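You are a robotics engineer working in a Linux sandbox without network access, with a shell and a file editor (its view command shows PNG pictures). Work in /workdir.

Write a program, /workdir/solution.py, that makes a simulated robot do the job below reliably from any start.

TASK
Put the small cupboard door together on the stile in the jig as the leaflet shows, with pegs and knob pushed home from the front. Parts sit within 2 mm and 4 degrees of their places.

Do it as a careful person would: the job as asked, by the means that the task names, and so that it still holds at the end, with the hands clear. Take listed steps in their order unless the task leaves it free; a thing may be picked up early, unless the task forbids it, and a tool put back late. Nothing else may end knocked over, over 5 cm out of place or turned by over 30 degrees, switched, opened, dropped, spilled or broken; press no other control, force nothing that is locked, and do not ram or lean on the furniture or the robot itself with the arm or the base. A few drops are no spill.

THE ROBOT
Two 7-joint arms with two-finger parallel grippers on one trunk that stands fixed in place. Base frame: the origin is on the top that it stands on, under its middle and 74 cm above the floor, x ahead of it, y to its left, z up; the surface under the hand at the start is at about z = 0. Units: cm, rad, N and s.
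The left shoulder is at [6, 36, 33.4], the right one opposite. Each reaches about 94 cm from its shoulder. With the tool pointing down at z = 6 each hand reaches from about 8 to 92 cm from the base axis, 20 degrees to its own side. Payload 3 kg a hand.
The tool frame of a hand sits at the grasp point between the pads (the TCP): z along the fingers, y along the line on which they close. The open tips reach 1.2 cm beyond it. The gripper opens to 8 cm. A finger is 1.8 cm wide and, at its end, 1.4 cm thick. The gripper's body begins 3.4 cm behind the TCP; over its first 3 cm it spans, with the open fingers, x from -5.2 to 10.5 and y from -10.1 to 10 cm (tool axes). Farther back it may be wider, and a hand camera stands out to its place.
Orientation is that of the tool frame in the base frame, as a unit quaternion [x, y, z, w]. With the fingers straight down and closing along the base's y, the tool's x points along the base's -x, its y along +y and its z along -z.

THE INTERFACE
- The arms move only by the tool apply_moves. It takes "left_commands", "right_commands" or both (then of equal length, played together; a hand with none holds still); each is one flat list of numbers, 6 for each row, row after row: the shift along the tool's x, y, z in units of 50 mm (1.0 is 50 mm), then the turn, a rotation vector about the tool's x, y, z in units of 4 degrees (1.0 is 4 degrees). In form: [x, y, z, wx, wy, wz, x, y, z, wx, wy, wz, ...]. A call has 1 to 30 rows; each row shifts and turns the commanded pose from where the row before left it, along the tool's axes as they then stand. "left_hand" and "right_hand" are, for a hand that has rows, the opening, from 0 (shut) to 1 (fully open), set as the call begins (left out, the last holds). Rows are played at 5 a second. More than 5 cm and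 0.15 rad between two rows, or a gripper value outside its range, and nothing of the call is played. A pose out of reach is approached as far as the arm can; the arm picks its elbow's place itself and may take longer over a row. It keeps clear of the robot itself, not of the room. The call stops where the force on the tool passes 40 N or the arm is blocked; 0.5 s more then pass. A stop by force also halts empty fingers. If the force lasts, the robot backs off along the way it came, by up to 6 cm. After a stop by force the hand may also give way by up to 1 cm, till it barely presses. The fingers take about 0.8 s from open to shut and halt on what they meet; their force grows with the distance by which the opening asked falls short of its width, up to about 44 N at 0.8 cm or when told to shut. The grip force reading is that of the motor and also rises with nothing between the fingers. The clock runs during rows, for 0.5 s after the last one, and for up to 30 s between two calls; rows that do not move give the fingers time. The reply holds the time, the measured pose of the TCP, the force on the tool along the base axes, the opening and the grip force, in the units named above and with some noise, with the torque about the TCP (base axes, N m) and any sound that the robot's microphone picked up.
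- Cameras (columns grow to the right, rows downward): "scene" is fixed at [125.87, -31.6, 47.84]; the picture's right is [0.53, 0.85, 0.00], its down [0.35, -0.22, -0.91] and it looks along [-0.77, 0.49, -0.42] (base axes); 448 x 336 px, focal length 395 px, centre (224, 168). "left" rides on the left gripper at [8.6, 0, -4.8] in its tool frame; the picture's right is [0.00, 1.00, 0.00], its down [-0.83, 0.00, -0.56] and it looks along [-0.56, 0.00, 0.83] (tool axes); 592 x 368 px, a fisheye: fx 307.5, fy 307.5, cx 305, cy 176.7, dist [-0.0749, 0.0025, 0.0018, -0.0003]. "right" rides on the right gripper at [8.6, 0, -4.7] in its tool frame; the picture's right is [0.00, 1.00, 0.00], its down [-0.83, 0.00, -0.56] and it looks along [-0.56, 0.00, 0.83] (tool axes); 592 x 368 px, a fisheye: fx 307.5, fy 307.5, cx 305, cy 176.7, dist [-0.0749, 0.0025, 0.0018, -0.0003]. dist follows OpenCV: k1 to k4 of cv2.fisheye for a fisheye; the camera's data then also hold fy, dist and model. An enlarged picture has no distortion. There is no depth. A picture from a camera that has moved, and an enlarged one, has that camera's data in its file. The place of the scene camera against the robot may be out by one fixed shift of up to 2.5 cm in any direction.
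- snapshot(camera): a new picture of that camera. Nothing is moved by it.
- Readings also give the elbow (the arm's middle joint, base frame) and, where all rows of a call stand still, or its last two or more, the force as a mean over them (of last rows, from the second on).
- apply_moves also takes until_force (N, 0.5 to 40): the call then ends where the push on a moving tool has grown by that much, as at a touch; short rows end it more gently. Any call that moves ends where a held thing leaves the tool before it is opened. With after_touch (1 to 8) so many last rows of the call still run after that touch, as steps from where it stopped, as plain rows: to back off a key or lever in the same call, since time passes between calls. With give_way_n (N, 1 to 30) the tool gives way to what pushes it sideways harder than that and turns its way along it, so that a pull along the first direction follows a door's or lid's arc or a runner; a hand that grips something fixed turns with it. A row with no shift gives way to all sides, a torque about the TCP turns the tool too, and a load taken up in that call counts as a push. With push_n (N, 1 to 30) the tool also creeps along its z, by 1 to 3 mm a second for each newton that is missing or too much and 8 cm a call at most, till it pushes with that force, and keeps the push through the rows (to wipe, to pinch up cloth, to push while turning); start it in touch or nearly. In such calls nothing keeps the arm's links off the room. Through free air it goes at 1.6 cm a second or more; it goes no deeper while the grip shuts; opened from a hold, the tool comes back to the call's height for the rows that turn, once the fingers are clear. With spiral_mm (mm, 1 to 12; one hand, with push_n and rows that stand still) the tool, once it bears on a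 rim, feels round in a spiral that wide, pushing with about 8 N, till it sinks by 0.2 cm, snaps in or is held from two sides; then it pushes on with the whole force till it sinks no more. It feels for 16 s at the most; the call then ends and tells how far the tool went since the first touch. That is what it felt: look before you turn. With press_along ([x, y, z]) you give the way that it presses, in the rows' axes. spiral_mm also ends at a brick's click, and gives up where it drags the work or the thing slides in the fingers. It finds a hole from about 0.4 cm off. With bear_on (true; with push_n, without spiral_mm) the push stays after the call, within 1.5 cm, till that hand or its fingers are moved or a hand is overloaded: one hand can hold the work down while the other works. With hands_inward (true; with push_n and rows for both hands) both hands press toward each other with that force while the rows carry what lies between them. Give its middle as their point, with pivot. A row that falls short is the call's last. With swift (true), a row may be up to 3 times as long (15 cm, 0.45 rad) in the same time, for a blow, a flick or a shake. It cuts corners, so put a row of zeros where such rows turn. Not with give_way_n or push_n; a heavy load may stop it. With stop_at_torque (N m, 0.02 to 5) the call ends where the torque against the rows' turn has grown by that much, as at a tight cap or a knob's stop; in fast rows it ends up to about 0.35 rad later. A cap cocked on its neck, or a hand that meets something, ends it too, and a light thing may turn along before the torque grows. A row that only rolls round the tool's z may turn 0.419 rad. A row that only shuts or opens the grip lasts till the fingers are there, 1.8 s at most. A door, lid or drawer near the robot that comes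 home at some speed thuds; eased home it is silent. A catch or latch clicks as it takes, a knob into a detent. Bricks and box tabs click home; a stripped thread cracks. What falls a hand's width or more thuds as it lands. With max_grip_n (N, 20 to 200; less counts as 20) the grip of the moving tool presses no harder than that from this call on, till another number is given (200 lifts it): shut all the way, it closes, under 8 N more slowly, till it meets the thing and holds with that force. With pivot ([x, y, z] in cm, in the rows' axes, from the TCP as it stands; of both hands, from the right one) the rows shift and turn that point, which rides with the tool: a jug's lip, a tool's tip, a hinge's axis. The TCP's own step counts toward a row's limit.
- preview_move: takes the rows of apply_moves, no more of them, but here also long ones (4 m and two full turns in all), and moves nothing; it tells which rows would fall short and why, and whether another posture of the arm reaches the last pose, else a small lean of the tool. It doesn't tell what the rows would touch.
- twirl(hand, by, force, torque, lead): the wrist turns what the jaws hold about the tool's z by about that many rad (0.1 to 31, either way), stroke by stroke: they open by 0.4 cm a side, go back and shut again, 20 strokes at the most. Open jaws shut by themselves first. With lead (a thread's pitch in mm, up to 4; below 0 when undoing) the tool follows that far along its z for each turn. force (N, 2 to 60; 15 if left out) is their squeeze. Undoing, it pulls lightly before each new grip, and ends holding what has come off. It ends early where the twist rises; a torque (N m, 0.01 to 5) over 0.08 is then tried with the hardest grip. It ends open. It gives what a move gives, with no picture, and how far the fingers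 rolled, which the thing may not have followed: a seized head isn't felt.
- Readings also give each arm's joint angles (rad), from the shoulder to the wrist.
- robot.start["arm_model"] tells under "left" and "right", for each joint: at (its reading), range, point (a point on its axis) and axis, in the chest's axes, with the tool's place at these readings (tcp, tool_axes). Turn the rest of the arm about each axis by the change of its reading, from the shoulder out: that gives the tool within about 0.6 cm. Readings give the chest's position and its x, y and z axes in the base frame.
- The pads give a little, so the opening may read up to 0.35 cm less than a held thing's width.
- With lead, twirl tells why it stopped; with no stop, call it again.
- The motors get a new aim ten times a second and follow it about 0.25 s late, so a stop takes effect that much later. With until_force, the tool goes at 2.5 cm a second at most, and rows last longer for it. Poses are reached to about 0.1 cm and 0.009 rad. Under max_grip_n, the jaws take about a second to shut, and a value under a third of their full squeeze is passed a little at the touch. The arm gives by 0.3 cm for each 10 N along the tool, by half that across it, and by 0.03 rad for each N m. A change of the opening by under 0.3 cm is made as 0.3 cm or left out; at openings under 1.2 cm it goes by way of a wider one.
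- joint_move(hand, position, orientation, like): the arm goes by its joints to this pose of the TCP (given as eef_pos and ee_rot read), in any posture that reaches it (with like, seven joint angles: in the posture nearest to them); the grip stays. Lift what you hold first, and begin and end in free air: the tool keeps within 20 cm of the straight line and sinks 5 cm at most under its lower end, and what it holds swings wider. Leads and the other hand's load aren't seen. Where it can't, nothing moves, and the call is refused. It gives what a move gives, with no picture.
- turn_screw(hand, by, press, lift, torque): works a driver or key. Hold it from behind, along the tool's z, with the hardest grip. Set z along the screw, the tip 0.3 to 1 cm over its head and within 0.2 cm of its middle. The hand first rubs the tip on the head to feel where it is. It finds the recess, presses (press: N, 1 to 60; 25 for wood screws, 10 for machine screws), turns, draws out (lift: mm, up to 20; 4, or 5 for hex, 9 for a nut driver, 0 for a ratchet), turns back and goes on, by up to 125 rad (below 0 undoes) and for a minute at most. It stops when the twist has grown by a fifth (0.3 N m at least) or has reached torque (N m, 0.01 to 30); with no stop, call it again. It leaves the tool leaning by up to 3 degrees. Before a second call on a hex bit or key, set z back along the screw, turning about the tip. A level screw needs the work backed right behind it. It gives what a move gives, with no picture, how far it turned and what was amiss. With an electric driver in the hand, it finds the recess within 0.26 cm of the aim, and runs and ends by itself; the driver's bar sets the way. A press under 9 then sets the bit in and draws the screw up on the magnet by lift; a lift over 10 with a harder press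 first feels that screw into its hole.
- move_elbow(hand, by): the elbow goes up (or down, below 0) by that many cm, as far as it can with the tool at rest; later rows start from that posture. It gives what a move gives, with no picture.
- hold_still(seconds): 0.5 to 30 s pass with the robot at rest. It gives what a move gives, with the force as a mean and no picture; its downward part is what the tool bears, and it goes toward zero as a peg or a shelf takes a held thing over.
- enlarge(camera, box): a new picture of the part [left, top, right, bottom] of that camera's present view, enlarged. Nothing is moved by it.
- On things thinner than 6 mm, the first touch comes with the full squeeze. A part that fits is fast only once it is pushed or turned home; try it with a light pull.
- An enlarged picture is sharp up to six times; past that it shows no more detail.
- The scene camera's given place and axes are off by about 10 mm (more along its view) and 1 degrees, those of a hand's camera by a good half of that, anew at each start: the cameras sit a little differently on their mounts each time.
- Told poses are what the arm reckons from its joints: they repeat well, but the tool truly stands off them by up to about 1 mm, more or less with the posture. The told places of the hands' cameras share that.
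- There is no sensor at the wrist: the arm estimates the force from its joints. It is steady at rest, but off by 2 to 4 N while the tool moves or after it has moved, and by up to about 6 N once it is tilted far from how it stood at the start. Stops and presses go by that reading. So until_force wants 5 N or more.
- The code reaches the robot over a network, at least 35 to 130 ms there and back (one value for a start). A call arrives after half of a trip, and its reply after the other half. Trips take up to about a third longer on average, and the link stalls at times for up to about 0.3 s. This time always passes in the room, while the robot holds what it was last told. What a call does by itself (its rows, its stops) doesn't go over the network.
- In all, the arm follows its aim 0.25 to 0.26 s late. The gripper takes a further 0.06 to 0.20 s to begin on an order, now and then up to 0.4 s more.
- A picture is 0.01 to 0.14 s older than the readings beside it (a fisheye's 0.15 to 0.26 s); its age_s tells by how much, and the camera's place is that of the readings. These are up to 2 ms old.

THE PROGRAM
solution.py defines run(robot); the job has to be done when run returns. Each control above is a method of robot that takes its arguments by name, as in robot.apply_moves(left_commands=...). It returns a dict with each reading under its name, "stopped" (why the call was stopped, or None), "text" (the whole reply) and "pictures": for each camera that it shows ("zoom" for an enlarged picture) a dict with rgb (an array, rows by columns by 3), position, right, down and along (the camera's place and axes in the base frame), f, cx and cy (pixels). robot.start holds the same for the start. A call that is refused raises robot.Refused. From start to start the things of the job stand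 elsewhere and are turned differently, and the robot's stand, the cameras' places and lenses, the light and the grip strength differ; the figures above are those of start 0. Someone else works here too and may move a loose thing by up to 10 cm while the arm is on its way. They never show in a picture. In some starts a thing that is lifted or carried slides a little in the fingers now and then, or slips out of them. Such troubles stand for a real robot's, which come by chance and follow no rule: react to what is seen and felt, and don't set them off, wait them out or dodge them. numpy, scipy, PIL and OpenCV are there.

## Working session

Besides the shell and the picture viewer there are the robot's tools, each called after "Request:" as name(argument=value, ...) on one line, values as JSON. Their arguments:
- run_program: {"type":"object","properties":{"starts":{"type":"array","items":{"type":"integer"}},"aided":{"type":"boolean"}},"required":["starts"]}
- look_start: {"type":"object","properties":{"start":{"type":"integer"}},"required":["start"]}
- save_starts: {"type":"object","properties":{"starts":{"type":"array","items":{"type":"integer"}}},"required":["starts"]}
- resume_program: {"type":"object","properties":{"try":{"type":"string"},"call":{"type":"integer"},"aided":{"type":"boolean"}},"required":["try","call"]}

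Start 0 reads:
time: 0.0
left_eef_pos: [51.11, 36.75, 39.14]
left_ee_rot: [0.0, 1.0, 0.0, 0.0]
left_wrist_force: [0.0, 0.0, 0.0]
left_ft_torque: [0.0, 0.0, 0.0]
left_finger_gap: 8.0
left_gripper_force: 0.1
left_joint angles: [0.0, -0.332, -0.016, 2.271, -0.005, 1.203, -0.012]
left_elbow: [3.5, 36.09, 65.99]
right_eef_pos: [60.54, -10.2, 38.15]
right_ee_rot: [0.0, 1.0, 0.0, 0.001]
right_wrist_force: [0.0, 0.0, 0.0]
right_ft_torque: [0.0, 0.0, 0.0]
right_finger_gap: 8.0
right_gripper_force: 0.0
right_joint angles: [0.356, 0.138, 0.091, 1.765, -0.014, 1.237, 0.45]
right_elbow: [17.39, -30.89, 63.6]
chest position: [0.02, 0.0, 33.41]
chest axes: [[1.0, -0.0002, 0.0], [0.0002, 1.0, 0.0], [0.0, 0.0, 1.0]]
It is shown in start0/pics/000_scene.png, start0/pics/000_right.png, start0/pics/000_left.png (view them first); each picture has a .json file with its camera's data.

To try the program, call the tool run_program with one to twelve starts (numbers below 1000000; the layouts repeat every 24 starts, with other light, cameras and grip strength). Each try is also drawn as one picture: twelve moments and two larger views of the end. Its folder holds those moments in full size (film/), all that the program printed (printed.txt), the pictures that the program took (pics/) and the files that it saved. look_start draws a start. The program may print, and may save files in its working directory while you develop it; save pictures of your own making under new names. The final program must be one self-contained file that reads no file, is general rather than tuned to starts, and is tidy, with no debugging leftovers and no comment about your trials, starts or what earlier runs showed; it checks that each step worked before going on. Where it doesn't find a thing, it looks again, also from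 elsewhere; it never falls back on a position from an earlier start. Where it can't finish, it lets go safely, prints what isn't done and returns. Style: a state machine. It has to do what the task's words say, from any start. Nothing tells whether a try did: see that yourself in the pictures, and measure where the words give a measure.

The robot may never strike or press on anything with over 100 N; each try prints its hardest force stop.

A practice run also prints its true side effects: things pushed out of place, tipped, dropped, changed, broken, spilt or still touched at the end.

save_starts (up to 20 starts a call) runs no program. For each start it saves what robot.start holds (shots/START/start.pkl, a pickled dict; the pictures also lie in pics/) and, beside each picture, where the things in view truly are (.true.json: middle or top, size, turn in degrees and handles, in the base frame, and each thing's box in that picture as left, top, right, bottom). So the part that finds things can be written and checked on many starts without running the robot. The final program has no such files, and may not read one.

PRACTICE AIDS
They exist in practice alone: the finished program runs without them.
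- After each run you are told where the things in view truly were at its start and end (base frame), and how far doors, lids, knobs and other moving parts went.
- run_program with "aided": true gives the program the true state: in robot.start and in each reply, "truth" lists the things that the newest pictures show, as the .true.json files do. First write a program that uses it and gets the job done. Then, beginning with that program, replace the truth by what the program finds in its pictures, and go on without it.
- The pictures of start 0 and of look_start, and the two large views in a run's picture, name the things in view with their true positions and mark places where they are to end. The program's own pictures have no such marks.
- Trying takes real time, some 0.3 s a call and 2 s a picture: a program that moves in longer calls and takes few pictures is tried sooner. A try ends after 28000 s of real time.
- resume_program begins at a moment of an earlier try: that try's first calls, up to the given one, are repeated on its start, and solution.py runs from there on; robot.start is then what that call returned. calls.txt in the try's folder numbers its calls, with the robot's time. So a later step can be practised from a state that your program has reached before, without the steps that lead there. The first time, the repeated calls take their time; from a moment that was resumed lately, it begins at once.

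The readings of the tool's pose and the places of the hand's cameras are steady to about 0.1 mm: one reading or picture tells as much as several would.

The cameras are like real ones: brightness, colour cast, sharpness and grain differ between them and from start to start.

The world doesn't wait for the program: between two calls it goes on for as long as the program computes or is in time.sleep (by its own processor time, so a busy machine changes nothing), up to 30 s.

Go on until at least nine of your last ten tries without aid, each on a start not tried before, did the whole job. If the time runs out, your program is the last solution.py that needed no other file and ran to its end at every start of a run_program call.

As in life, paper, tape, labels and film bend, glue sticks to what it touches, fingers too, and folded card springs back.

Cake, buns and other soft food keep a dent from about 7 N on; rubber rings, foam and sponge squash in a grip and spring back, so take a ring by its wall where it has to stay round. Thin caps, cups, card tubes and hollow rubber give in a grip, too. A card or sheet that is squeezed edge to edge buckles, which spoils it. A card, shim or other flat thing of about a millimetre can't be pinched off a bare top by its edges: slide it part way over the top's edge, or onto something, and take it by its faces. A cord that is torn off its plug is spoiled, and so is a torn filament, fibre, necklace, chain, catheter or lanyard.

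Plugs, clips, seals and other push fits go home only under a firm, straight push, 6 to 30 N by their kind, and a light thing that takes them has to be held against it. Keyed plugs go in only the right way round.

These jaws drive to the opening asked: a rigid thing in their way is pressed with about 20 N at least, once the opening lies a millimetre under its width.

```bash
cd /workdir; ls -laR . | head -50; cat start0/pics/*.json; nproc; free -g; python3 -c "import cv2, scipy, numpy; print(cv2.__version__, scipy.__version__, numpy.__version__)"
```

```text
.:
total 16
drwxr-xr-x  4 agent agent 4096 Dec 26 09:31 .
drwxr-xr-x 22 root  root  4096 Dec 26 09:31 ..
drwxr-xr-x  2 agent agent 4096 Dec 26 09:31 pics
drwxr-xr-x  3 agent agent 4096 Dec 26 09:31 start0

./pics:
total 8
drwxr-xr-x 2 agent agent 4096 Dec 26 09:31 .
drwxr-xr-x 4 agent agent 4096 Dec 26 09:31 ..

./start0:
total 12
drwxr-xr-x 3 agent agent 4096 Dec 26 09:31 .
drwxr-xr-x 4 agent agent 4096 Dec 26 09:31 ..
drwxr-xr-x 2 agent agent 4096 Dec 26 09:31 pics

./start0/pics:
total 1048
drwxr-xr-x 2 agent agent   4096 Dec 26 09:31 .
drwxr-xr-x 3 agent agent   4096 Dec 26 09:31 ..
-rw-r--r-- 1 agent agent    268 Jan  1  1970 000_left.json
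-rw-r--r-- 1 agent agent 382418 Jan  1  1970 000_left.png
-rw-r--r-- 1 agent agent    268 Jan  1  1970 000_right.json
-rw-r--r-- 1 agent agent 375665 Jan  1  1970 000_right.png
-rw-r--r-- 1 agent agent    195 Jan  1  1970 000_scene.json
-rw-r--r-- 1 agent agent 288927 Jan  1  1970 000_scene.png
{"position": [42.58, 36.71, 43.96], "right": [0.0005, 1.0, -0.0005], "down": [0.8271, -0.0, 0.5621], "along": [0.5621, -0.0007, -0.8271], "f": 307.5, "cx": 305.0, "cy": 176.7, "fy": 307.5, "dist": [-0.0749, 0.0025, 0.0018, -0.0003], "model": "fisheye", "age_s": 0.212}{"position": [51.87, -10.2, 42.88], "right": [0.001, 1.0, 0.0013], "down": [0.8259, -0.0016, 0.5638], "along": [0.5638, 0.0005, -0.8259], "f": 307.5, "cx": 305.0, "cy": 176.7, "fy": 307.5, "dist": [-0.0749, 0.0025, 0.0018, -0.0003], "model": "fisheye", "age_s": 0.208}{"position": [125.87, -31.6, 47.84], "right": [0.5335, 0.8458, 0.0], "down": [0.3512, -0.2216, -0.9097], "along": [-0.7694, 0.4853, -0.4153], "f": 394.6, "cx": 224.0, "cy": 168.0, "age_s": 0.061}2
               total        used        free      shared  buff/cache   available
Mem:               3           0           3           0           0           3
Swap:              0           0           0
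4.12.0 1.16.1 2.3.5
```

View /workdir/start0/pics/000_scene.png

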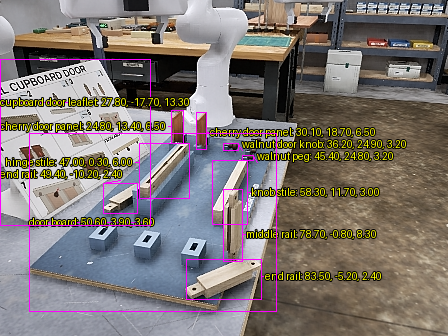

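View /workdir/start0/pics/000_right.png

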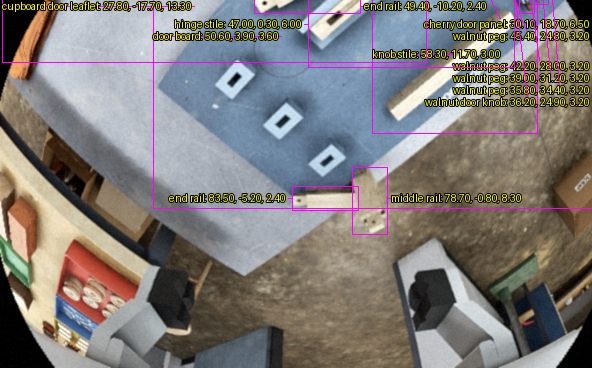

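View /workdir/start0/pics/000_left.png

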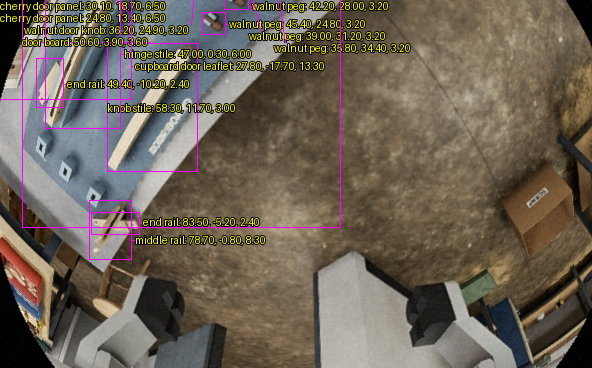

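Request:
save_starts(starts=[0,1,2,3,4,5,6,7,8,9,10,11])

```text
shots/0: start.pkl, pics/000_scene.true.json, pics/000_right.true.json, pics/000_left.true.json
shots/1: start.pkl, pics/000_scene.true.json, pics/000_right.true.json, pics/000_left.true.json
shots/2: start.pkl, pics/000_scene.true.json, pics/000_right.true.json, pics/000_left.true.json
shots/3: start.pkl, pics/000_scene.true.json, pics/000_right.true.json, pics/000_left.true.json
shots/4: start.pkl, pics/000_scene.true.json, pics/000_right.true.json, pics/000_left.true.json
shots/5: start.pkl, pics/000_scene.true.json, pics/000_right.true.json, pics/000_left.true.json
shots/6: start.pkl, pics/000_scene.true.json, pics/000_right.true.json, pics/000_left.true.json
shots/7: start.pkl, pics/000_scene.true.json, pics/000_right.true.json, pics/000_left.true.json
shots/8: start.pkl, pics/000_scene.true.json, pics/000_right.true.json, pics/000_left.true.json
shots/9: start.pkl, pics/000_scene.true.json, pics/000_right.true.json, pics/000_left.true.json
shots/10: start.pkl, pics/000_scene.true.json, pics/000_right.true.json, pics/000_left.true.json
shots/11: start.pkl, pics/000_scene.true.json, pics/000_right.true.json, pics/000_left.true.json
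```

Request:
look_start(start=1)

```text
time: 0.0
left_eef_pos: [45.98, 29.41, 34.02]
left_ee_rot: [0.001, 1.0, 0.0, -0.001]
left_wrist_force: [0.0, 0.0, 0.0]
left_ft_torque: [0.0, 0.0, 0.0]
left_finger_gap: 8.0
left_gripper_force: 0.1
left_joint angles: [0.065, -0.443, 0.091, 2.501, 0.044, 1.084, 0.126]
left_elbow: [-0.09, 35.71, 65.51]
right_eef_pos: [55.43, -10.4, 31.22]
right_ee_rot: [0.0, 1.0, 0.0, 0.0]
right_wrist_force: [0.0, 0.0, 0.0]
right_ft_torque: [0.0, 0.0, 0.0]
right_finger_gap: 8.0
right_gripper_force: 0.1
right_joint angles: [0.374, 0.047, 0.106, 2.065, -0.005, 1.031, 0.483]
right_elbow: [14.69, -31.71, 64.59]
chest position: [-0.01, 0.01, 33.4]
chest axes: [[1.0, -0.0002, 0.0], [0.0002, 1.0, 0.0], [0.0, 0.0, 1.0]]
pictures: runs/002_start1/pics/000_scene.png, runs/002_start1/pics/000_right.png, runs/002_start1/pics/000_left.png
```

```bash
cd /workdir; ls shots/0 shots/0/pics; cat shots/0/pics/000_scene.true.json; echo; python3 -c "
import pickle
d=pickle.load(open('shots/0/start.pkl','rb'))
for k,v in d.items():
    if k=='pictures':
        for c,p in v.items(): print(c,{a:(b if a!='rgb' else b.shape) for a,b in p.items()})
    else: print(k,repr(v))
"
```

```text
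shots/0:
pics
start.pkl

shots/0/pics:
000_left.json
000_left.png
000_left.true.json
000_right.json
000_right.png
000_right.true.json
000_scene.json
000_scene.png
000_scene.true.json
{"time_s": 0.0, "things": [{"name": "knob stile", "centre": [58.3, 11.7, 3.0], "size": [26.0, 2.0, 3.2], "yaw": 135.0, "tilt": 180, "foot_top_z": [1.4, 4.6], "box": [212, 160, 247, 224]}, {"name": "end rail", "centre": [83.5, -5.2, 2.4], "size": [3.2, 2.0, 13.8], "yaw": -178.0, "tilt": 90, "foot_top_z": [1.4, 3.4], "box": [186, 259, 261, 299]}, {"name": "middle rail", "centre": [78.7, -0.8, 8.3], "size": [3.2, 2.0, 13.8], "yaw": -57.0, "tilt": 0, "foot_top_z": [1.4, 15.2], "box": [223, 189, 242, 261]}, {"name": "end rail", "centre": [49.4, -10.2, 2.4], "size": [3.2, 2.0, 13.8], "yaw": -151.0, "tilt": 90, "foot_top_z": [1.4, 3.4], "box": [103, 183, 137, 213]}, {"name": "cherry door panel", "centre": [30.1, 18.7, 6.5], "size": [7.9, 1.3, 10.1], "yaw": 135.0, "tilt": 0, "foot_top_z": [1.4, 11.5], "box": [196, 112, 206, 149]}, {"name": "cherry door panel", "centre": [24.8, 13.4, 6.5], "size": [7.9, 1.3, 10.1], "yaw": 135.0, "tilt": 0, "foot_top_z": [1.4, 11.5], "box": [171, 110, 183, 143]}, {"name": "walnut peg", "centre": [45.4, 24.8, 3.2], "size": [1.3, 1.3, 3.1], "yaw": 135.0, "tilt": 90, "foot_top_z": [2.6, 3.9], "box": [242, 155, 253, 160]}, {"name": "walnut peg", "centre": [42.2, 28.0, 3.2], "size": [1.3, 1.3, 3.1], "yaw": 135.0, "tilt": 90, "foot_top_z": [2.6, 3.9]}, {"name": "walnut peg", "centre": [39.0, 31.2, 3.2], "size": [1.3, 1.3, 3.1], "yaw": 135.0, "tilt": 90, "foot_top_z": [2.6, 3.9]}, {"name": "walnut peg", "centre": [35.8, 34.4, 3.2], "size": [1.3, 1.3, 3.1], "yaw": 135.0, "tilt": 90, "foot_top_z": [2.6, 3.9]}, {"name": "walnut door knob", "centre": [36.2, 24.9, 3.2], "size": [2.2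, 2.2, 4.3], "yaw": 135.0, "tilt": 90, "foot_top_z": [2.1, 4.3], "box": [223, 143, 238, 150]}, {"name": "hinge stile", "centre": [47.0, 0.3, 6.0], "size": [26.0, 2.0, 3.2], "yaw": 135.0, "tilt": 0, "foot_top_z": [4.4, 7.6], "box": [139, 143, 189, 198]}, {"name": "door board", "centre": [50.6, 3.9, 3.6], "size": [70.0, 34.0, 7.2], "yaw": 135.0, "tilt": 0, "foot_top_z": [0.0, 7.2], "box": [29, 133, 276, 311]}, {"name": "cupboard door leaflet", "centre": [27.8, -17.7, 13.3], "size": [42.0, 19.3, 26.5], "yaw": 127.0, "tilt": 0, "foot_top_z": [0.0, 26.5], "box": [0, 59, 150, 225]}]}
stopped None
text 'time: 0.0\nleft_eef_pos: [51.11, 36.75, 39.14]\nleft_ee_rot: [0.0, 1.0, 0.0, 0.0]\nleft_wrist_force: [0.0, 0.0, 0.0]\nleft_ft_torque: [0.0, 0.0, 0.0]\nleft_finger_gap: 8.0\nleft_gripper_force: 0.1\nleft_joint angles: [0.0, -0.332, -0.016, 2.271, -0.005, 1.203, -0.012]\nleft_elbow: [3.5, 36.09, 65.99]\nright_eef_pos: [60.54, -10.2, 38.15]\nright_ee_rot: [0.0, 1.0, 0.0, 0.001]\nright_wrist_force: [0.0, 0.0, 0.0]\nright_ft_torque: [0.0, 0.0, 0.0]\nright_finger_gap: 8.0\nright_gripper_force: 0.0\nright_joint angles: [0.356, 0.138, 0.091, 1.765, -0.014, 1.237, 0.45]\nright_elbow: [17.39, -30.89, 63.6]\nchest position: [0.02, 0.0, 33.41]\nchest axes: [[1.0, -0.0002, 0.0], [0.0002, 1.0, 0.0], [0.0, 0.0, 1.0]]'
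time 0.0
left_eef_pos [51.11, 36.75, 39.14]
left_ee_rot [0.0, 1.0, 0.0, 0.0]
left_wrist_force [0.0, 0.0, 0.0]
left_ft_torque [0.0, 0.0, 0.0]
left_finger_gap 8.0
left_gripper_force 0.1
left_joint angles [0.0, -0.332, -0.016, 2.271, -0.005, 1.203, -0.012]
left_elbow [3.5, 36.09, 65.99]
right_eef_pos [60.54, -10.2, 38.15]
right_ee_rot [0.0, 1.0, 0.0, 0.001]
right_wrist_force [0.0, 0.0, 0.0]
right_ft_torque [0.0, 0.0, 0.0]
right_finger_gap 8.0
right_gripper_force 0.0
right_joint angles [0.356, 0.138, 0.091, 1.765, -0.014, 1.237, 0.45]
right_elbow [17.39, -30.89, 63.6]
chest position [0.02, 0.0, 33.41]
chest axes [[1.0, -0.0002, 0.0], [0.0002, 1.0, 0.0], [0.0, 0.0, 1.0]]
scene {'position': array([125.87, -31.6 ,  47.84]), 'right': array([0.5335, 0.8458, 0.    ]), 'down': array([ 0.3512, -0.2216, -0.9097]), 'along': array([-0.7694,  0.4853, -0.4153]), 'f': 394.6, 'cx': 224.0, 'cy': 168.0, 'age_s': 0.061, 'rgb': (336, 448, 3)}
right {'position': array([ 51.87, -10.2 ,  42.88]), 'right': array([0.001 , 1.    , 0.0013]), 'down': array([ 0.8259, -0.0016,  0.5638]), 'along': array([ 5.638e-01,  5.000e-04, -8.259e-01]), 'f': 307.5, 'cx': 305.0, 'cy': 176.7, 'fy': 307.5, 'dist': array([-0.0749,  0.0025,  0.0018, -0.0003]), 'model': 'fisheye', 'age_s': 0.208, 'rgb': (368, 592, 3)}
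left {'position': array([42.58, 36.71, 43.96]), 'right': array([ 5.e-04,  1.e+00, -5.e-04]), 'down': array([ 0.8271, -0.    ,  0.5621]), 'along': array([ 5.621e-01, -7.000e-04, -8.271e-01]), 'f': 307.5, 'cx': 305.0, 'cy': 176.7, 'fy': 307.5, 'dist': array([-0.0749,  0.0025,  0.0018, -0.0003]), 'model': 'fisheye', 'age_s': 0.212, 'rgb': (368, 592, 3)}
arm_model {'left': {'at': [0.00087, -0.33144, -0.01606, 2.2705, -0.00471, 1.20323, -0.01169], 'range': [[-2.86234, 2.86234], [-1.72788, 1.72788], [-2.86234, 2.86234], [0.10472, 3.03687], [-2.86234, 2.86234], [-0.57596, 3.12414], [-3.64774, 2.07694]], 'point': [[6.0, 36.0, 0.0], [6.0, 36.0, 0.0], [-4.28, 36.01, 29.88], [3.52, 36.13, 32.57], [42.31, 36.66, 26.44], [42.31, 36.66, 26.44], [51.1, 36.77, 15.74]], 'axis': [[0.0, 0.0, -1.0], [0.0008, 1.0, 0.0], [0.3254, -0.0003, -0.9456], [-0.0144, 0.9999, -0.0052], [-0.9329, -0.0116, 0.36], [-0.0127, 0.9999, -0.0008], [0.0007, 0.0008, 1.0]], 'slides': [False, False, False, False, False, False, False], 'tcp': [51.09, 36.76, 5.74], 'tool_axes': [[-1.0, -0.0011, 0.0007], [-0.0011, 1.0, -0.0008], [-0.0007, -0.0008, -1.0]]}, 'right': {'at': [0.35657, 0.13858, 0.09093, 1.76523, -0.01309, 1.23709, 0.45029], 'range': [[-2.86234, 2.86234], [-1.72788, 1.72788], [-2.86234, 2.86234], [0.10472, 3.03687], [-2.86234, 2.86234], [-0.57596, 3.12414], [-3.64774, 2.07694]], 'point': [[6.0, -36.0, 0.0], [6.0, -36.0, 0.0], [10.09, -34.48, 31.3], [17.45, -30.94, 30.17], [52.59, -14.04, 25.43], [52.59, -14.04, 25.43], [60.53, -10.2, 14.74]], 'axis': [[0.0, 0.0, 1.0], [-0.349, 0.9371, 0.0], [0.1294, 0.0482, 0.9904], [-0.4318, 0.9019, 0.0125], [0.8508, 0.4119, -0.3263], [-0.4357, 0.9001, 0.0001], [0.0011, 0.0007, -1.0]], 'slides': [False, False, False, False, False, False, False], 'tcp': [60.54, -10.2, 4.74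], 'tool_axes': [[-1.0, -0.0006, -0.0011], [-0.0006, 1.0, 0.0007], [0.0011, 0.0007, -1.0]]}}
```

```bash
cd /workdir; mkdir -p dev; python3 -c "
import cv2,numpy as np
ims=[cv2.imread(f'shots/{i}/pics/000_scene.png') for i in range(12)]
rows=[np.hstack(ims[i*4:i*4+4]) for i in range(3)]
cv2.imwrite('dev/m.png',np.vstack(rows))
cv2.imwrite('dev/s0.png',cv2.resize(ims[0],None,fx=3,fy=3,interpolation=cv2.INTER_CUBIC))
"
```

```text
(no output)
```

View /workdir/dev/m.png

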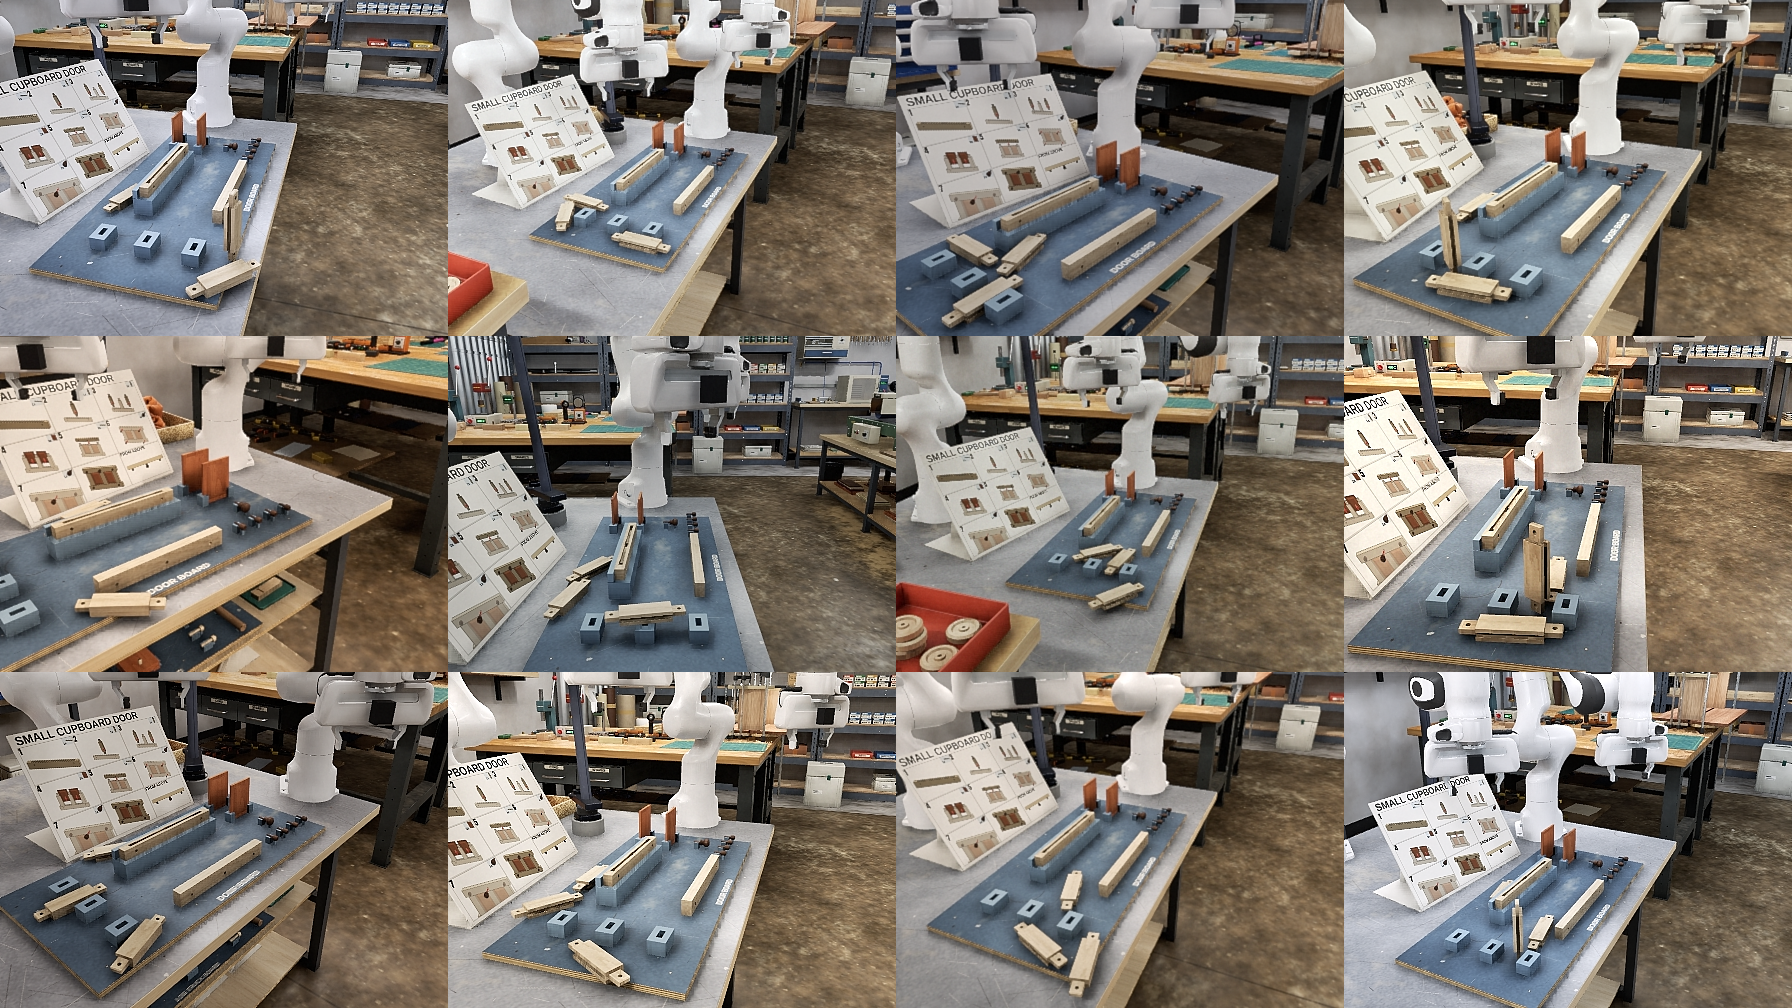

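View /workdir/dev/s0.png

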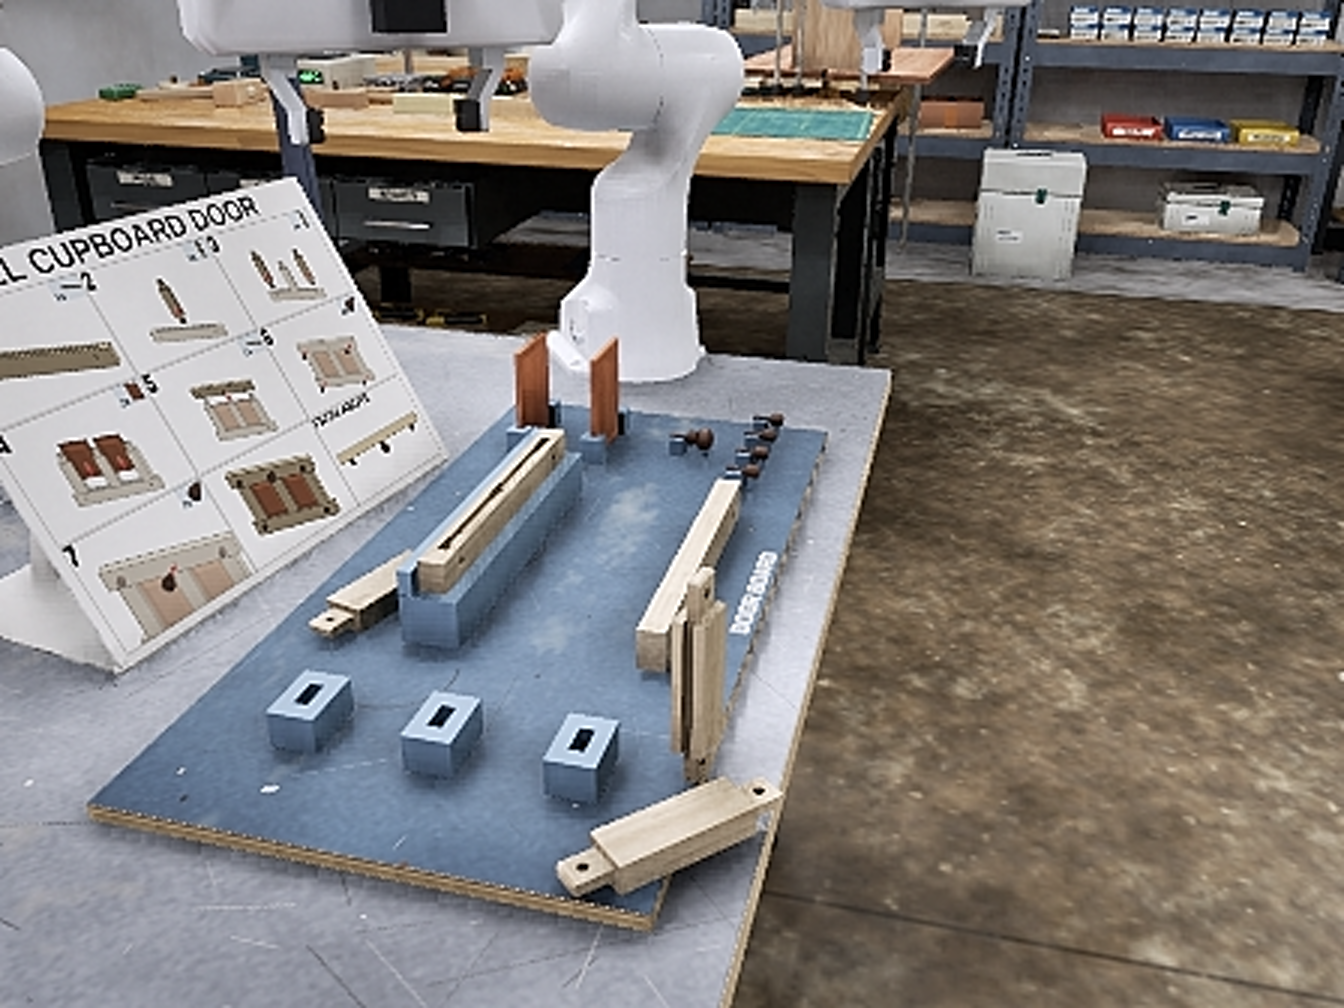

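Request:
save_starts(starts=[12,13,14,15,16,17,18,19,20,21,22,23])

```text
shots/12: start.pkl, pics/000_scene.true.json, pics/000_right.true.json, pics/000_left.true.json
shots/13: start.pkl, pics/000_scene.true.json, pics/000_right.true.json, pics/000_left.true.json
shots/14: start.pkl, pics/000_scene.true.json, pics/000_right.true.json, pics/000_left.true.json
shots/15: start.pkl, pics/000_scene.true.json, pics/000_right.true.json, pics/000_left.true.json
shots/16: start.pkl, pics/000_scene.true.json, pics/000_right.true.json, pics/000_left.true.json
shots/17: start.pkl, pics/000_scene.true.json, pics/000_right.true.json, pics/000_left.true.json
shots/18: start.pkl, pics/000_scene.true.json, pics/000_right.true.json, pics/000_left.true.json
shots/19: start.pkl, pics/000_scene.true.json, pics/000_right.true.json, pics/000_left.true.json
shots/20: start.pkl, pics/000_scene.true.json, pics/000_right.true.json, pics/000_left.true.json
shots/21: start.pkl, pics/000_scene.true.json, pics/000_right.true.json, pics/000_left.true.json
shots/22: start.pkl, pics/000_scene.true.json, pics/000_right.true.json, pics/000_left.true.json
shots/23: start.pkl, pics/000_scene.true.json, pics/000_right.true.json, pics/000_left.true.json
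```

```bash
cd /workdir; python3 -c "
import json,numpy as np,pickle
for i in range(24):
    T={}
    things=[]
    for c in ['scene','right','left']:
        for t in json.load(open(f'shots/{i}/pics/000_{c}.true.json'))['things']:
            k=(t['name'],tuple(t['centre']))
            if k not in T: T[k]=t
    b=[t for t in T.values() if t['name']=='door board'][0]
    a=np.radians(b['yaw']); R=np.array([[np.cos(a),np.sin(a)],[-np.sin(a),np.cos(a)]])
    d=pickle.load(open(f'shots/{i}/start.pkl','rb'))
    print('start',i,'board',b['centre'],b['yaw'],b['size'],'L',d['left_eef_pos'],'R',d['right_eef_pos'],'cam',d['scene']['position'],d['scene']['f'])
    for t in T.values():
        if t is b: continue
        p=R@(np.array(t['centre'][:2])-b['centre'][:2])
        if i<3 or 'rail' in t['name'] or 'leaflet' in t['name']:
            print('   ',t['name'],np.round(p,1),t['centre'][2],t['size'],'yaw',(t['yaw']-b['yaw']+180)%360-180,'tilt',t['tilt'],t['foot_top_z'],{k:v for k,v in t.items() if k not in ('name','centre','size','yaw','tilt','foot_top_z','box')})
"
```

```text
Traceback (most recent call last):
  File "<string>", line 13, in <module>
    print('start',i,'board',b['centre'],b['yaw'],b['size'],'L',d['left_eef_pos'],'R',d['right_eef_pos'],'cam',d['scene']['position'],d['scene']['f'])
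                                                                                                              ~^^^^^^^^^
KeyError: 'scene'
```

```bash
cd /workdir; cat > dev/truth.py <<'E'
import json,numpy as np,pickle
for i in range(24):
    T={}
    things=[]
    for c in ['scene','right','left']:
        for t in json.load(open(f'shots/{i}/pics/000_{c}.true.json'))['things']:
            k=(t['name'],tuple(t['centre']))
            if k not in T: T[k]=t
    b=[t for t in T.values() if t['name']=='door board'][0]
    a=np.radians(b['yaw']); R=np.array([[np.cos(a),np.sin(a)],[-np.sin(a),np.cos(a)]])
    d=pickle.load(open(f'shots/{i}/start.pkl','rb'))
    s=d['pictures']['scene']
    print('start',i,'board',b['centre'],b['yaw'],'L',d['left_eef_pos'],'R',d['right_eef_pos'],'cam',s['position'],s['f'])
    for t in T.values():
        if t is b: continue
        p=R@(np.array(t['centre'][:2])-b['centre'][:2])
        if i<3 or 'rail' in t['name'] or 'leaflet' in t['name']:
            print('   ',t['name'],np.round(p,1),t['centre'][2],t['size'] if i<3 else '','yaw',(t['yaw']-b['yaw']+180)%360-180,'tilt',t['tilt'],t['foot_top_z'],{k:v for k,v in t.items() if k not in ('name','centre','size','yaw','tilt','foot_top_z','box')} or '')
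E
python3 dev/truth.py
```

```text
start 0 board [50.6, 3.9, 3.6] 135.0 L [51.11, 36.75, 39.14] R [60.54, -10.2, 38.15] cam [125.87 -31.6   47.84] 394.6
    knob stile [  0.1 -11. ] 3.0 [26.0, 2.0, 3.2] yaw 0.0 tilt 180 [1.4, 4.6] 
    end rail [-29.7 -16.8] 2.4 [3.2, 2.0, 13.8] yaw 47.0 tilt 90 [1.4, 3.4] 
    middle rail [-23.2 -16.5] 8.3 [3.2, 2.0, 13.8] yaw 168.0 tilt 0 [1.4, 15.2] 
    end rail [-9.1 10.8] 2.4 [3.2, 2.0, 13.8] yaw 74.0 tilt 90 [1.4, 3.4] 
    cherry door panel [25.  4.] 6.5 [7.9, 1.3, 10.1] yaw 0.0 tilt 0 [1.4, 11.5] 
    cherry door panel [25.  11.5] 6.5 [7.9, 1.3, 10.1] yaw 0.0 tilt 0 [1.4, 11.5] 
    walnut peg [ 18.5 -11.1] 3.2 [1.3, 1.3, 3.1] yaw 0.0 tilt 90 [2.6, 3.9] 
    walnut peg [ 23.  -11.1] 3.2 [1.3, 1.3, 3.1] yaw 0.0 tilt 90 [2.6, 3.9] 
    walnut peg [ 27.5 -11.1] 3.2 [1.3, 1.3, 3.1] yaw 0.0 tilt 90 [2.6, 3.9] 
    walnut peg [ 32.  -11.1] 3.2 [1.3, 1.3, 3.1] yaw 0.0 tilt 90 [2.6, 3.9] 
    walnut door knob [25.  -4.7] 3.2 [2.2, 2.2, 4.3] yaw 0.0 tilt 90 [2.1, 4.3] 
    hinge stile [0.  5.1] 6.0 [26.0, 2.0, 3.2] yaw 0.0 tilt 0 [4.4, 7.6] 
    cupboard door leaflet [ 0.8 31.4] 13.3 [42.0, 19.3, 26.5] yaw -8.0 tilt 0 [0.0, 26.5] 
start 1 board [47.0, 0.3, 3.6] 135.0 L [45.98, 29.41, 34.02] R [55.43, -10.4, 31.22] cam [155.84 -38.88  58.37] 461.6
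    knob stile [  0. -11.] 3.0 [26.0, 2.0, 3.2] yaw 0.0 tilt 180 [1.4, 4.6] 
    end rail [-17.7  12.7] 2.4 [3.2, 2.0, 13.8] yaw 173.0 tilt 90 [1.4, 3.4] 
    middle rail [-25.5  13.4] 2.4 [3.2, 2.0, 13.8] yaw 116.0 tilt 90 [1.4, 3.4] 
    end rail [-29.5  -9.1] 2.4 [3.2, 2.0, 13.8] yaw 179.0 tilt 90 [1.4, 3.4] 
    cherry door panel [25.  4.] 6.5 [7.9, 1.3, 10.1] yaw 0.0 tilt 0 [1.4, 11.5] 
    cherry door panel [25.  11.5] 6.5 [7.9, 1.3, 10.1] yaw 0.0 tilt 0 [1.4, 11.5] 
    walnut peg [ 18.5 -11.2] 3.2 [1.3, 1.3, 3.1] yaw 0.0 tilt 90 [2.6, 3.9] 
    walnut peg [ 23.1 -11.2] 3.2 [1.3, 1.3, 3.1] yaw 0.0 tilt 90 [2.6, 3.9] 
    walnut peg [ 27.5 -11.2] 3.2 [1.3, 1.3, 3.1] yaw 0.0 tilt 90 [2.6, 3.9] 
    walnut peg [ 32.  -11.2] 3.2 [1.3, 1.3, 3.1] yaw 0.0 tilt 90 [2.6, 3.9] 
    walnut door knob [25.  -4.8] 3.2 [2.2, 2.2, 4.3] yaw 0.0 tilt 90 [2.1, 4.3] 
    hinge stile [-0.   4.9] 6.0 [26.0, 2.0, 3.2] yaw 0.0 tilt 0 [4.4, 7.6] 
    cupboard door leaflet [-2.1 35.8] 13.3 [42.0, 19.3, 26.5] yaw -5.0 tilt 0 [0.0, 26.5] 
start 2 board [54.1, 21.6, 3.6] 135.0 L [43.21, 45.62, 37.15] R [55.64, 6.4, 32.26] cam [135.51  22.05  46.71] 439.8
    knob stile [ -0.1 -11. ] 3.0 [26.0, 2.0, 3.2] yaw 0.0 tilt 180 [1.4, 4.6] 
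    end rail [-18.5   8.4] 2.4 [3.2, 2.0, 13.8] yaw 0.0 tilt 90 [1.4, 3.4] 
    middle rail [-25.6  -5.9] 2.4 [3.2, 2.0, 13.8] yaw 91.0 tilt 90 [1.4, 3.4] 
    end rail [-13.2  -0.1] 2.4 [3.2, 2.0, 13.8] yaw -73.0 tilt 90 [1.4, 3.4] 
    cherry door panel [25.  4.] 6.5 [7.9, 1.3, 10.1] yaw 0.0 tilt 0 [1.4, 11.5] 
    cherry door panel [25.  11.5] 6.5 [7.9, 1.3, 10.1] yaw 0.0 tilt 0 [1.4, 11.5] 
    walnut peg [ 18.5 -11.1] 3.2 [1.3, 1.3, 3.1] yaw 0.0 tilt 90 [2.6, 3.9] 
    walnut peg [ 23.  -11.1] 3.2 [1.3, 1.3, 3.1] yaw 0.0 tilt 90 [2.6, 3.9] 
    walnut peg [ 27.5 -11.1] 3.2 [1.3, 1.3, 3.1] yaw 0.0 tilt 90 [2.6, 3.9] 
    walnut peg [ 32.  -11.2] 3.2 [1.3, 1.3, 3.1] yaw 0.0 tilt 90 [2.6, 3.9] 
    walnut door knob [25.  -4.7] 3.2 [2.2, 2.2, 4.3] yaw 0.0 tilt 90 [2.1, 4.3] 
    hinge stile [-0.1  5. ] 6.0 [26.0, 2.0, 3.2] yaw 0.0 tilt 0 [4.4, 7.6] 
    cupboard door leaflet [ 7.1 30.6] 13.3 [42.0, 19.3, 26.5] yaw -3.0 tilt 0 [0.0, 26.5] 
start 3 board [47.0, 7.4, 3.6] 135.0 L [46.18, 43.0, 31.85] R [51.48, -0.26, 39.7] cam [128.96 -15.47  46.  ] 445.0
    end rail [-5.6 13.8] 2.4  yaw 92.0 tilt 90 [1.4, 3.4] 
    middle rail [-27.1   2.6] 8.3  yaw -124.0 tilt 0 [1.4, 15.2] 
    end rail [-30.   -2.5] 2.4  yaw -170.0 tilt 90 [1.4, 3.4] 
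start 4 board [54.1, 21.6, 3.6] 135.0 L [33.61, 48.38, 30.29] R [55.07, 10.22, 30.64] cam [127.15  44.42  48.18] 447.0
    end rail [-12.  -16.6] 2.4  yaw 51.0 tilt 90 [1.4, 3.4] 
    middle rail [-4.2 11.8] 4.4  yaw 105.0 tilt 90 [3.4, 5.4] 
    end rail [-5.7 12.4] 2.4  yaw -80.0 tilt 90 [1.4, 3.4] 
    cupboard door leaflet [ 6.9 33.2] 13.3  yaw 9.0 tilt 0 [0.0, 26.5] 
start 5 board [47.0, 0.4, 3.6] 135.0 L [44.54, 28.06, 34.23] R [69.05, -9.64, 35.48] cam [108.34 -52.18  43.47] 379.8
    end rail [-2.9 12.5] 2.4  yaw -127.0 tilt 90 [1.4, 3.4] 
    middle rail [-24.1  -0.9] 5.0  yaw -171.0 tilt 90 [4.0, 6.0] 
    end rail [-15.   14.7] 2.4  yaw 72.0 tilt 90 [1.4, 3.4] 
start 6 board [47.0, 7.4, 3.6] 135.0 L [49.08, 45.87, 33.14] R [48.45, 2.05, 39.37] cam [156.74 -49.7   57.91] 461.6
    end rail [-16.4   0.7] 2.4  yaw -134.0 tilt 90 [1.4, 3.4] 
    middle rail [-34.6 -10.3] 2.4  yaw -126.0 tilt 90 [1.4, 3.4] 
    end rail [-19.   -6.3] 2.4  yaw -99.0 tilt 90 [1.4, 3.4] 
    cupboard door leaflet [-4. 36.] 13.3  yaw -13.0 tilt 0 [0.0, 26.5] 
start 7 board [47.0, 0.3, 3.6] 135.0 L [43.49, 39.13, 33.92] R [56.05, -6.34, 30.68] cam [113.91 -41.87  40.52] 450.1
    end rail [-23.8  -5.7] 8.3  yaw -120.0 tilt 0 [1.4, 15.2] 
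    middle rail [-29.7  -3.4] 2.4  yaw 5.0 tilt 90 [1.4, 3.4] 
    end rail [-16.   -6.9] 2.4  yaw -86.0 tilt 90 [1.4, 3.4] 
    cupboard door leaflet [-1.9 29.8] 13.3  yaw -1.0 tilt 0 [0.0, 26.5] 
start 8 board [43.5, -3.2, 3.6] 135.0 L [51.16, 31.11, 29.67] R [47.99, -7.39, 36.84] cam [124.11  -1.39  54.03] 412.1
    end rail [-26.   4.] 2.4  yaw 85.0 tilt 90 [1.4, 3.4] 
    middle rail [-9.4 12.9] 2.4  yaw -118.0 tilt 90 [1.4, 3.4] 
    end rail [-24.6 -14.1] 2.4  yaw 107.0 tilt 90 [1.4, 3.4] 
    cupboard door leaflet [ 3.3 29.7] 13.3  yaw 1.0 tilt 0 [0.0, 26.5] 
start 9 board [47.0, 0.4, 3.6] 135.0 L [49.0, 40.66, 30.44] R [48.05, -6.88, 39.0] cam [125.59 -37.14  41.56] 434.8
    end rail [-19.   14.8] 2.4  yaw -126.0 tilt 90 [1.4, 3.4] 
    middle rail [-4.2 12.9] 2.4  yaw -92.0 tilt 90 [1.4, 3.4] 
    end rail [-33.   -2.4] 2.4  yaw 150.0 tilt 90 [1.4, 3.4] 
    cupboard door leaflet [-7.3 35.6] 13.3  yaw 2.0 tilt 0 [0.0, 26.5] 
start 10 board [47.0, 0.3, 3.6] 135.0 L [40.42, 38.73, 36.31] R [62.29, -13.01, 38.03] cam [127.06 -21.9   53.98] 382.1
    end rail [-31.3  -7.1] 2.4  yaw 159.0 tilt 90 [1.4, 3.4] 
    middle rail [-14.6  -4.4] 2.4  yaw -70.0 tilt 90 [1.4, 3.4] 
    end rail [-31.7 -16.7] 2.4  yaw 104.0 tilt 90 [1.4, 3.4] 
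start 11 board [54.1, 21.6, 3.6] 135.0 L [46.16, 48.83, 31.44] R [55.81, 5.46, 34.21] cam [155.7  -10.49  65.03] 461.6
    end rail [-2.1 11.2] 2.4  yaw 100.0 tilt 90 [1.4, 3.4] 
    middle rail [-22.7  -6.2] 8.3  yaw 32.0 tilt 0 [1.4, 15.2] 
    end rail [-13.4  -6.8] 2.4  yaw -80.0 tilt 90 [1.4, 3.4] 
    cupboard door leaflet [ 5.4 33.3] 13.3  yaw -6.0 tilt 0 [0.0, 26.5] 
start 12 board [47.0, 7.4, 3.6] 135.0 L [42.05, 51.37, 35.25] R [48.54, -1.84, 30.47] cam [165.9  -12.76  38.62] 461.6
    end rail [-19.2 -13.6] 2.4  yaw -40.0 tilt 90 [1.4, 3.4] 
    middle rail [-25.1 -11.4] 5.0  yaw 16.0 tilt 90 [4.0, 6.0] 
    end rail [-26.1  13.5] 2.4  yaw -56.0 tilt 90 [1.4, 3.4] 
    cupboard door leaflet [-7.  38.5] 13.3  yaw -9.0 tilt 0 [0.0, 26.5] 
start 13 board [47.0, 7.4, 3.6] 135.0 L [40.72, 45.72, 37.11] R [54.09, -4.09, 37.38] cam [115.61 -46.28  38.99] 405.5
    end rail [-5.  16.8] 2.4  yaw -120.0 tilt 90 [1.4, 3.4] 
    middle rail [-34.1   3.4] 2.4  yaw -61.0 tilt 90 [1.4, 3.4] 
    end rail [-17.2 -16.6] 8.3  yaw 134.0 tilt 0 [1.4, 15.2] 
    cupboard door leaflet [-9.  36.7] 13.3  yaw -12.0 tilt 0 [0.0, 26.5] 
start 14 board [47.0, 7.4, 3.6] 135.0 L [48.26, 49.66, 36.96] R [63.41, 2.23, 30.64] cam [146.33 -45.3   54.83] 461.6
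    end rail [-10.3 -17. ] 2.4  yaw -104.0 tilt 90 [1.4, 3.4] 
    middle rail [-22.3  14.3] 2.4  yaw 104.0 tilt 90 [1.4, 3.4] 
    end rail [ 2.5 16.1] 2.4  yaw 104.0 tilt 90 [1.4, 3.4] 
start 15 board [47.0, 7.4, 3.6] 135.0 L [46.09, 44.7, 34.84] R [48.47, 3.14, 31.85] cam [139.    20.99  43.44] 410.5
    end rail [-19.    0.6] 2.4  yaw 51.0 tilt 90 [1.4, 3.4] 
    middle rail [-34.  -13.9] 2.4  yaw -88.0 tilt 90 [1.4, 3.4] 
    end rail [-18.5  15. ] 2.4  yaw 54.0 tilt 90 [1.4, 3.4] 
    cupboard door leaflet [-8.7 38.8] 13.3  yaw 12.0 tilt 0 [0.0, 26.5] 
start 16 board [47.0, 7.4, 3.6] 135.0 L [44.56, 41.09, 33.83] R [62.12, -1.35, 32.15] cam [129.29 -24.99  37.41] 421.9
    end rail [-16.9  14.1] 2.4  yaw -61.0 tilt 90 [1.4, 3.4] 
    middle rail [-34.7  -9.3] 8.3  yaw 23.0 tilt 0 [1.4, 15.2] 
    end rail [-29.4   7.2] 2.4  yaw -4.0 tilt 90 [1.4, 3.4] 
start 17 board [47.0, 0.3, 3.6] 135.0 L [46.93, 36.79, 32.35] R [52.97, -6.34, 39.05] cam [145.21 -37.87  68.73] 461.6
    end rail [-14.8  22.9] 5.0  yaw -52.0 tilt 52 [-0.7, 10.8] 
    middle rail [ -6.4 -16.6] 2.4  yaw -88.0 tilt 90 [1.4, 3.4] 
    end rail [-6.2 19.5] 1.0  yaw 95.0 tilt 90 [0.0, 2.0] 
start 18 board [50.6, 3.9, 3.6] 135.0 L [40.81, 38.31, 37.54] R [62.53, -8.37, 31.75] cam [132.05 -14.14  52.34] 414.4
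    end rail [-11.2  -7.1] 2.4  yaw -93.0 tilt 90 [1.4, 3.4] 
    middle rail [-32.6   7. ] 2.4  yaw -12.0 tilt 90 [1.4, 3.4] 
    end rail [ -3.3 -16.3] 2.4  yaw 100.0 tilt 90 [1.4, 3.4] 
start 19 board [47.0, 0.4, 3.6] 135.0 L [54.17, 38.09, 35.26] R [65.52, -5.18, 30.96] cam [117.   -45.39  45.85] 401.1
    end rail [-20.6  -3.1] 2.4  yaw 173.0 tilt 90 [1.4, 3.4] 
    middle rail [-31.7 -10.5] 2.4  yaw -151.0 tilt 90 [1.4, 3.4] 
    end rail [-29.9   8.6] 2.4  yaw 14.0 tilt 90 [1.4, 3.4] 
start 20 board [54.1, 21.6, 3.6] 135.0 L [38.62, 49.14, 40.01] R [60.85, 1.15, 37.03] cam [ 7.99 97.25 37.69] 431.1
    end rail [-30.5  12.7] 2.4  yaw 147.0 tilt 90 [1.4, 3.4] 
    middle rail [ -4.8 -15. ] 2.4  yaw -75.0 tilt 90 [1.4, 3.4] 
    end rail [-5.8 10.6] 2.4  yaw -76.0 tilt 90 [1.4, 3.4] 
start 21 board [47.0, 7.4, 3.6] 135.0 L [42.38, 52.15, 38.33] R [59.75, -2.56, 30.98] cam [132.36  17.33  50.01] 368.2
    end rail [-34.6   7.7] 8.3  yaw 37.0 tilt 0 [1.4, 15.2] 
    middle rail [-17.7  19.7] 1.6  yaw 2.0 tilt 90 [0.0, 3.2] 
    end rail [-30.3  -7. ] 2.4  yaw -174.0 tilt 90 [1.4, 3.4] 
start 22 board [47.0, 0.3, 3.6] 135.0 L [49.18, 34.11, 34.79] R [64.08, -9.71, 32.66] cam [172.28 -21.33  50.76] 461.6
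    end rail [-34.8   1.3] 2.4  yaw -86.0 tilt 90 [1.4, 3.4] 
    middle rail [-16.3  -5.8] 2.4  yaw 141.0 tilt 90 [1.4, 3.4] 
    end rail [ -2.7 -15.6] 2.4  yaw 93.0 tilt 90 [1.4, 3.4] 
start 23 board [47.0, 7.4, 3.6] 135.0 L [48.75, 46.18, 29.08] R [56.02, -1.13, 35.75] cam [125.79 -25.42  36.37] 431.9
    end rail [-21.4 -13.2] 2.4  yaw 107.0 tilt 90 [1.4, 3.4] 
    middle rail [-29.5   4.2] 2.4  yaw 78.0 tilt 90 [1.4, 3.4] 
    end rail [-14.4  -0.2] 2.4  yaw -149.0 tilt 90 [1.4, 3.4] 
```

```bash
cd /workdir; cat > solution.py <<'E'
import numpy as np, pickle
from scipy.spatial.transform import Rotation as Rot
def run(robot):
    print(robot.start.keys())
    for box in ([0,60,200,240],[0,70,100,160],[90,70,190,160],[0,140,100,230],[90,130,190,220],[190,120,290,195],[250,150,340,215],[60,170,220,270],[0,220,150,336],[150,200,290,300]):
        r=robot.enlarge(camera='scene',box=box)
        z=r['pictures']['zoom']
        print(box,z['rgb'].shape,z['f'],z['cx'],z['cy'],r['time'])
    r=robot.enlarge(camera='right',box=[200,0,400,130])
    z=r['pictures']['zoom']
    print({k:(v if k!='rgb' else v.shape) for k,v in z.items()}, r['text'])
    r=robot.snapshot(camera='left'); print(r['text'], r['pictures'].keys())
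    r=robot.apply_moves(left_commands=[0,0,0.1,0,0,0]); print(r['text'], r['pictures'].keys(), r.keys())
    r=robot.preview_move(left_commands=[0,0,2,0,0,0, -10,0,0,0,0,0]); print(r['text'], r.keys())
    print([a for a in dir(robot) if not a.startswith('_')])
E
```

```text
(no output)
```

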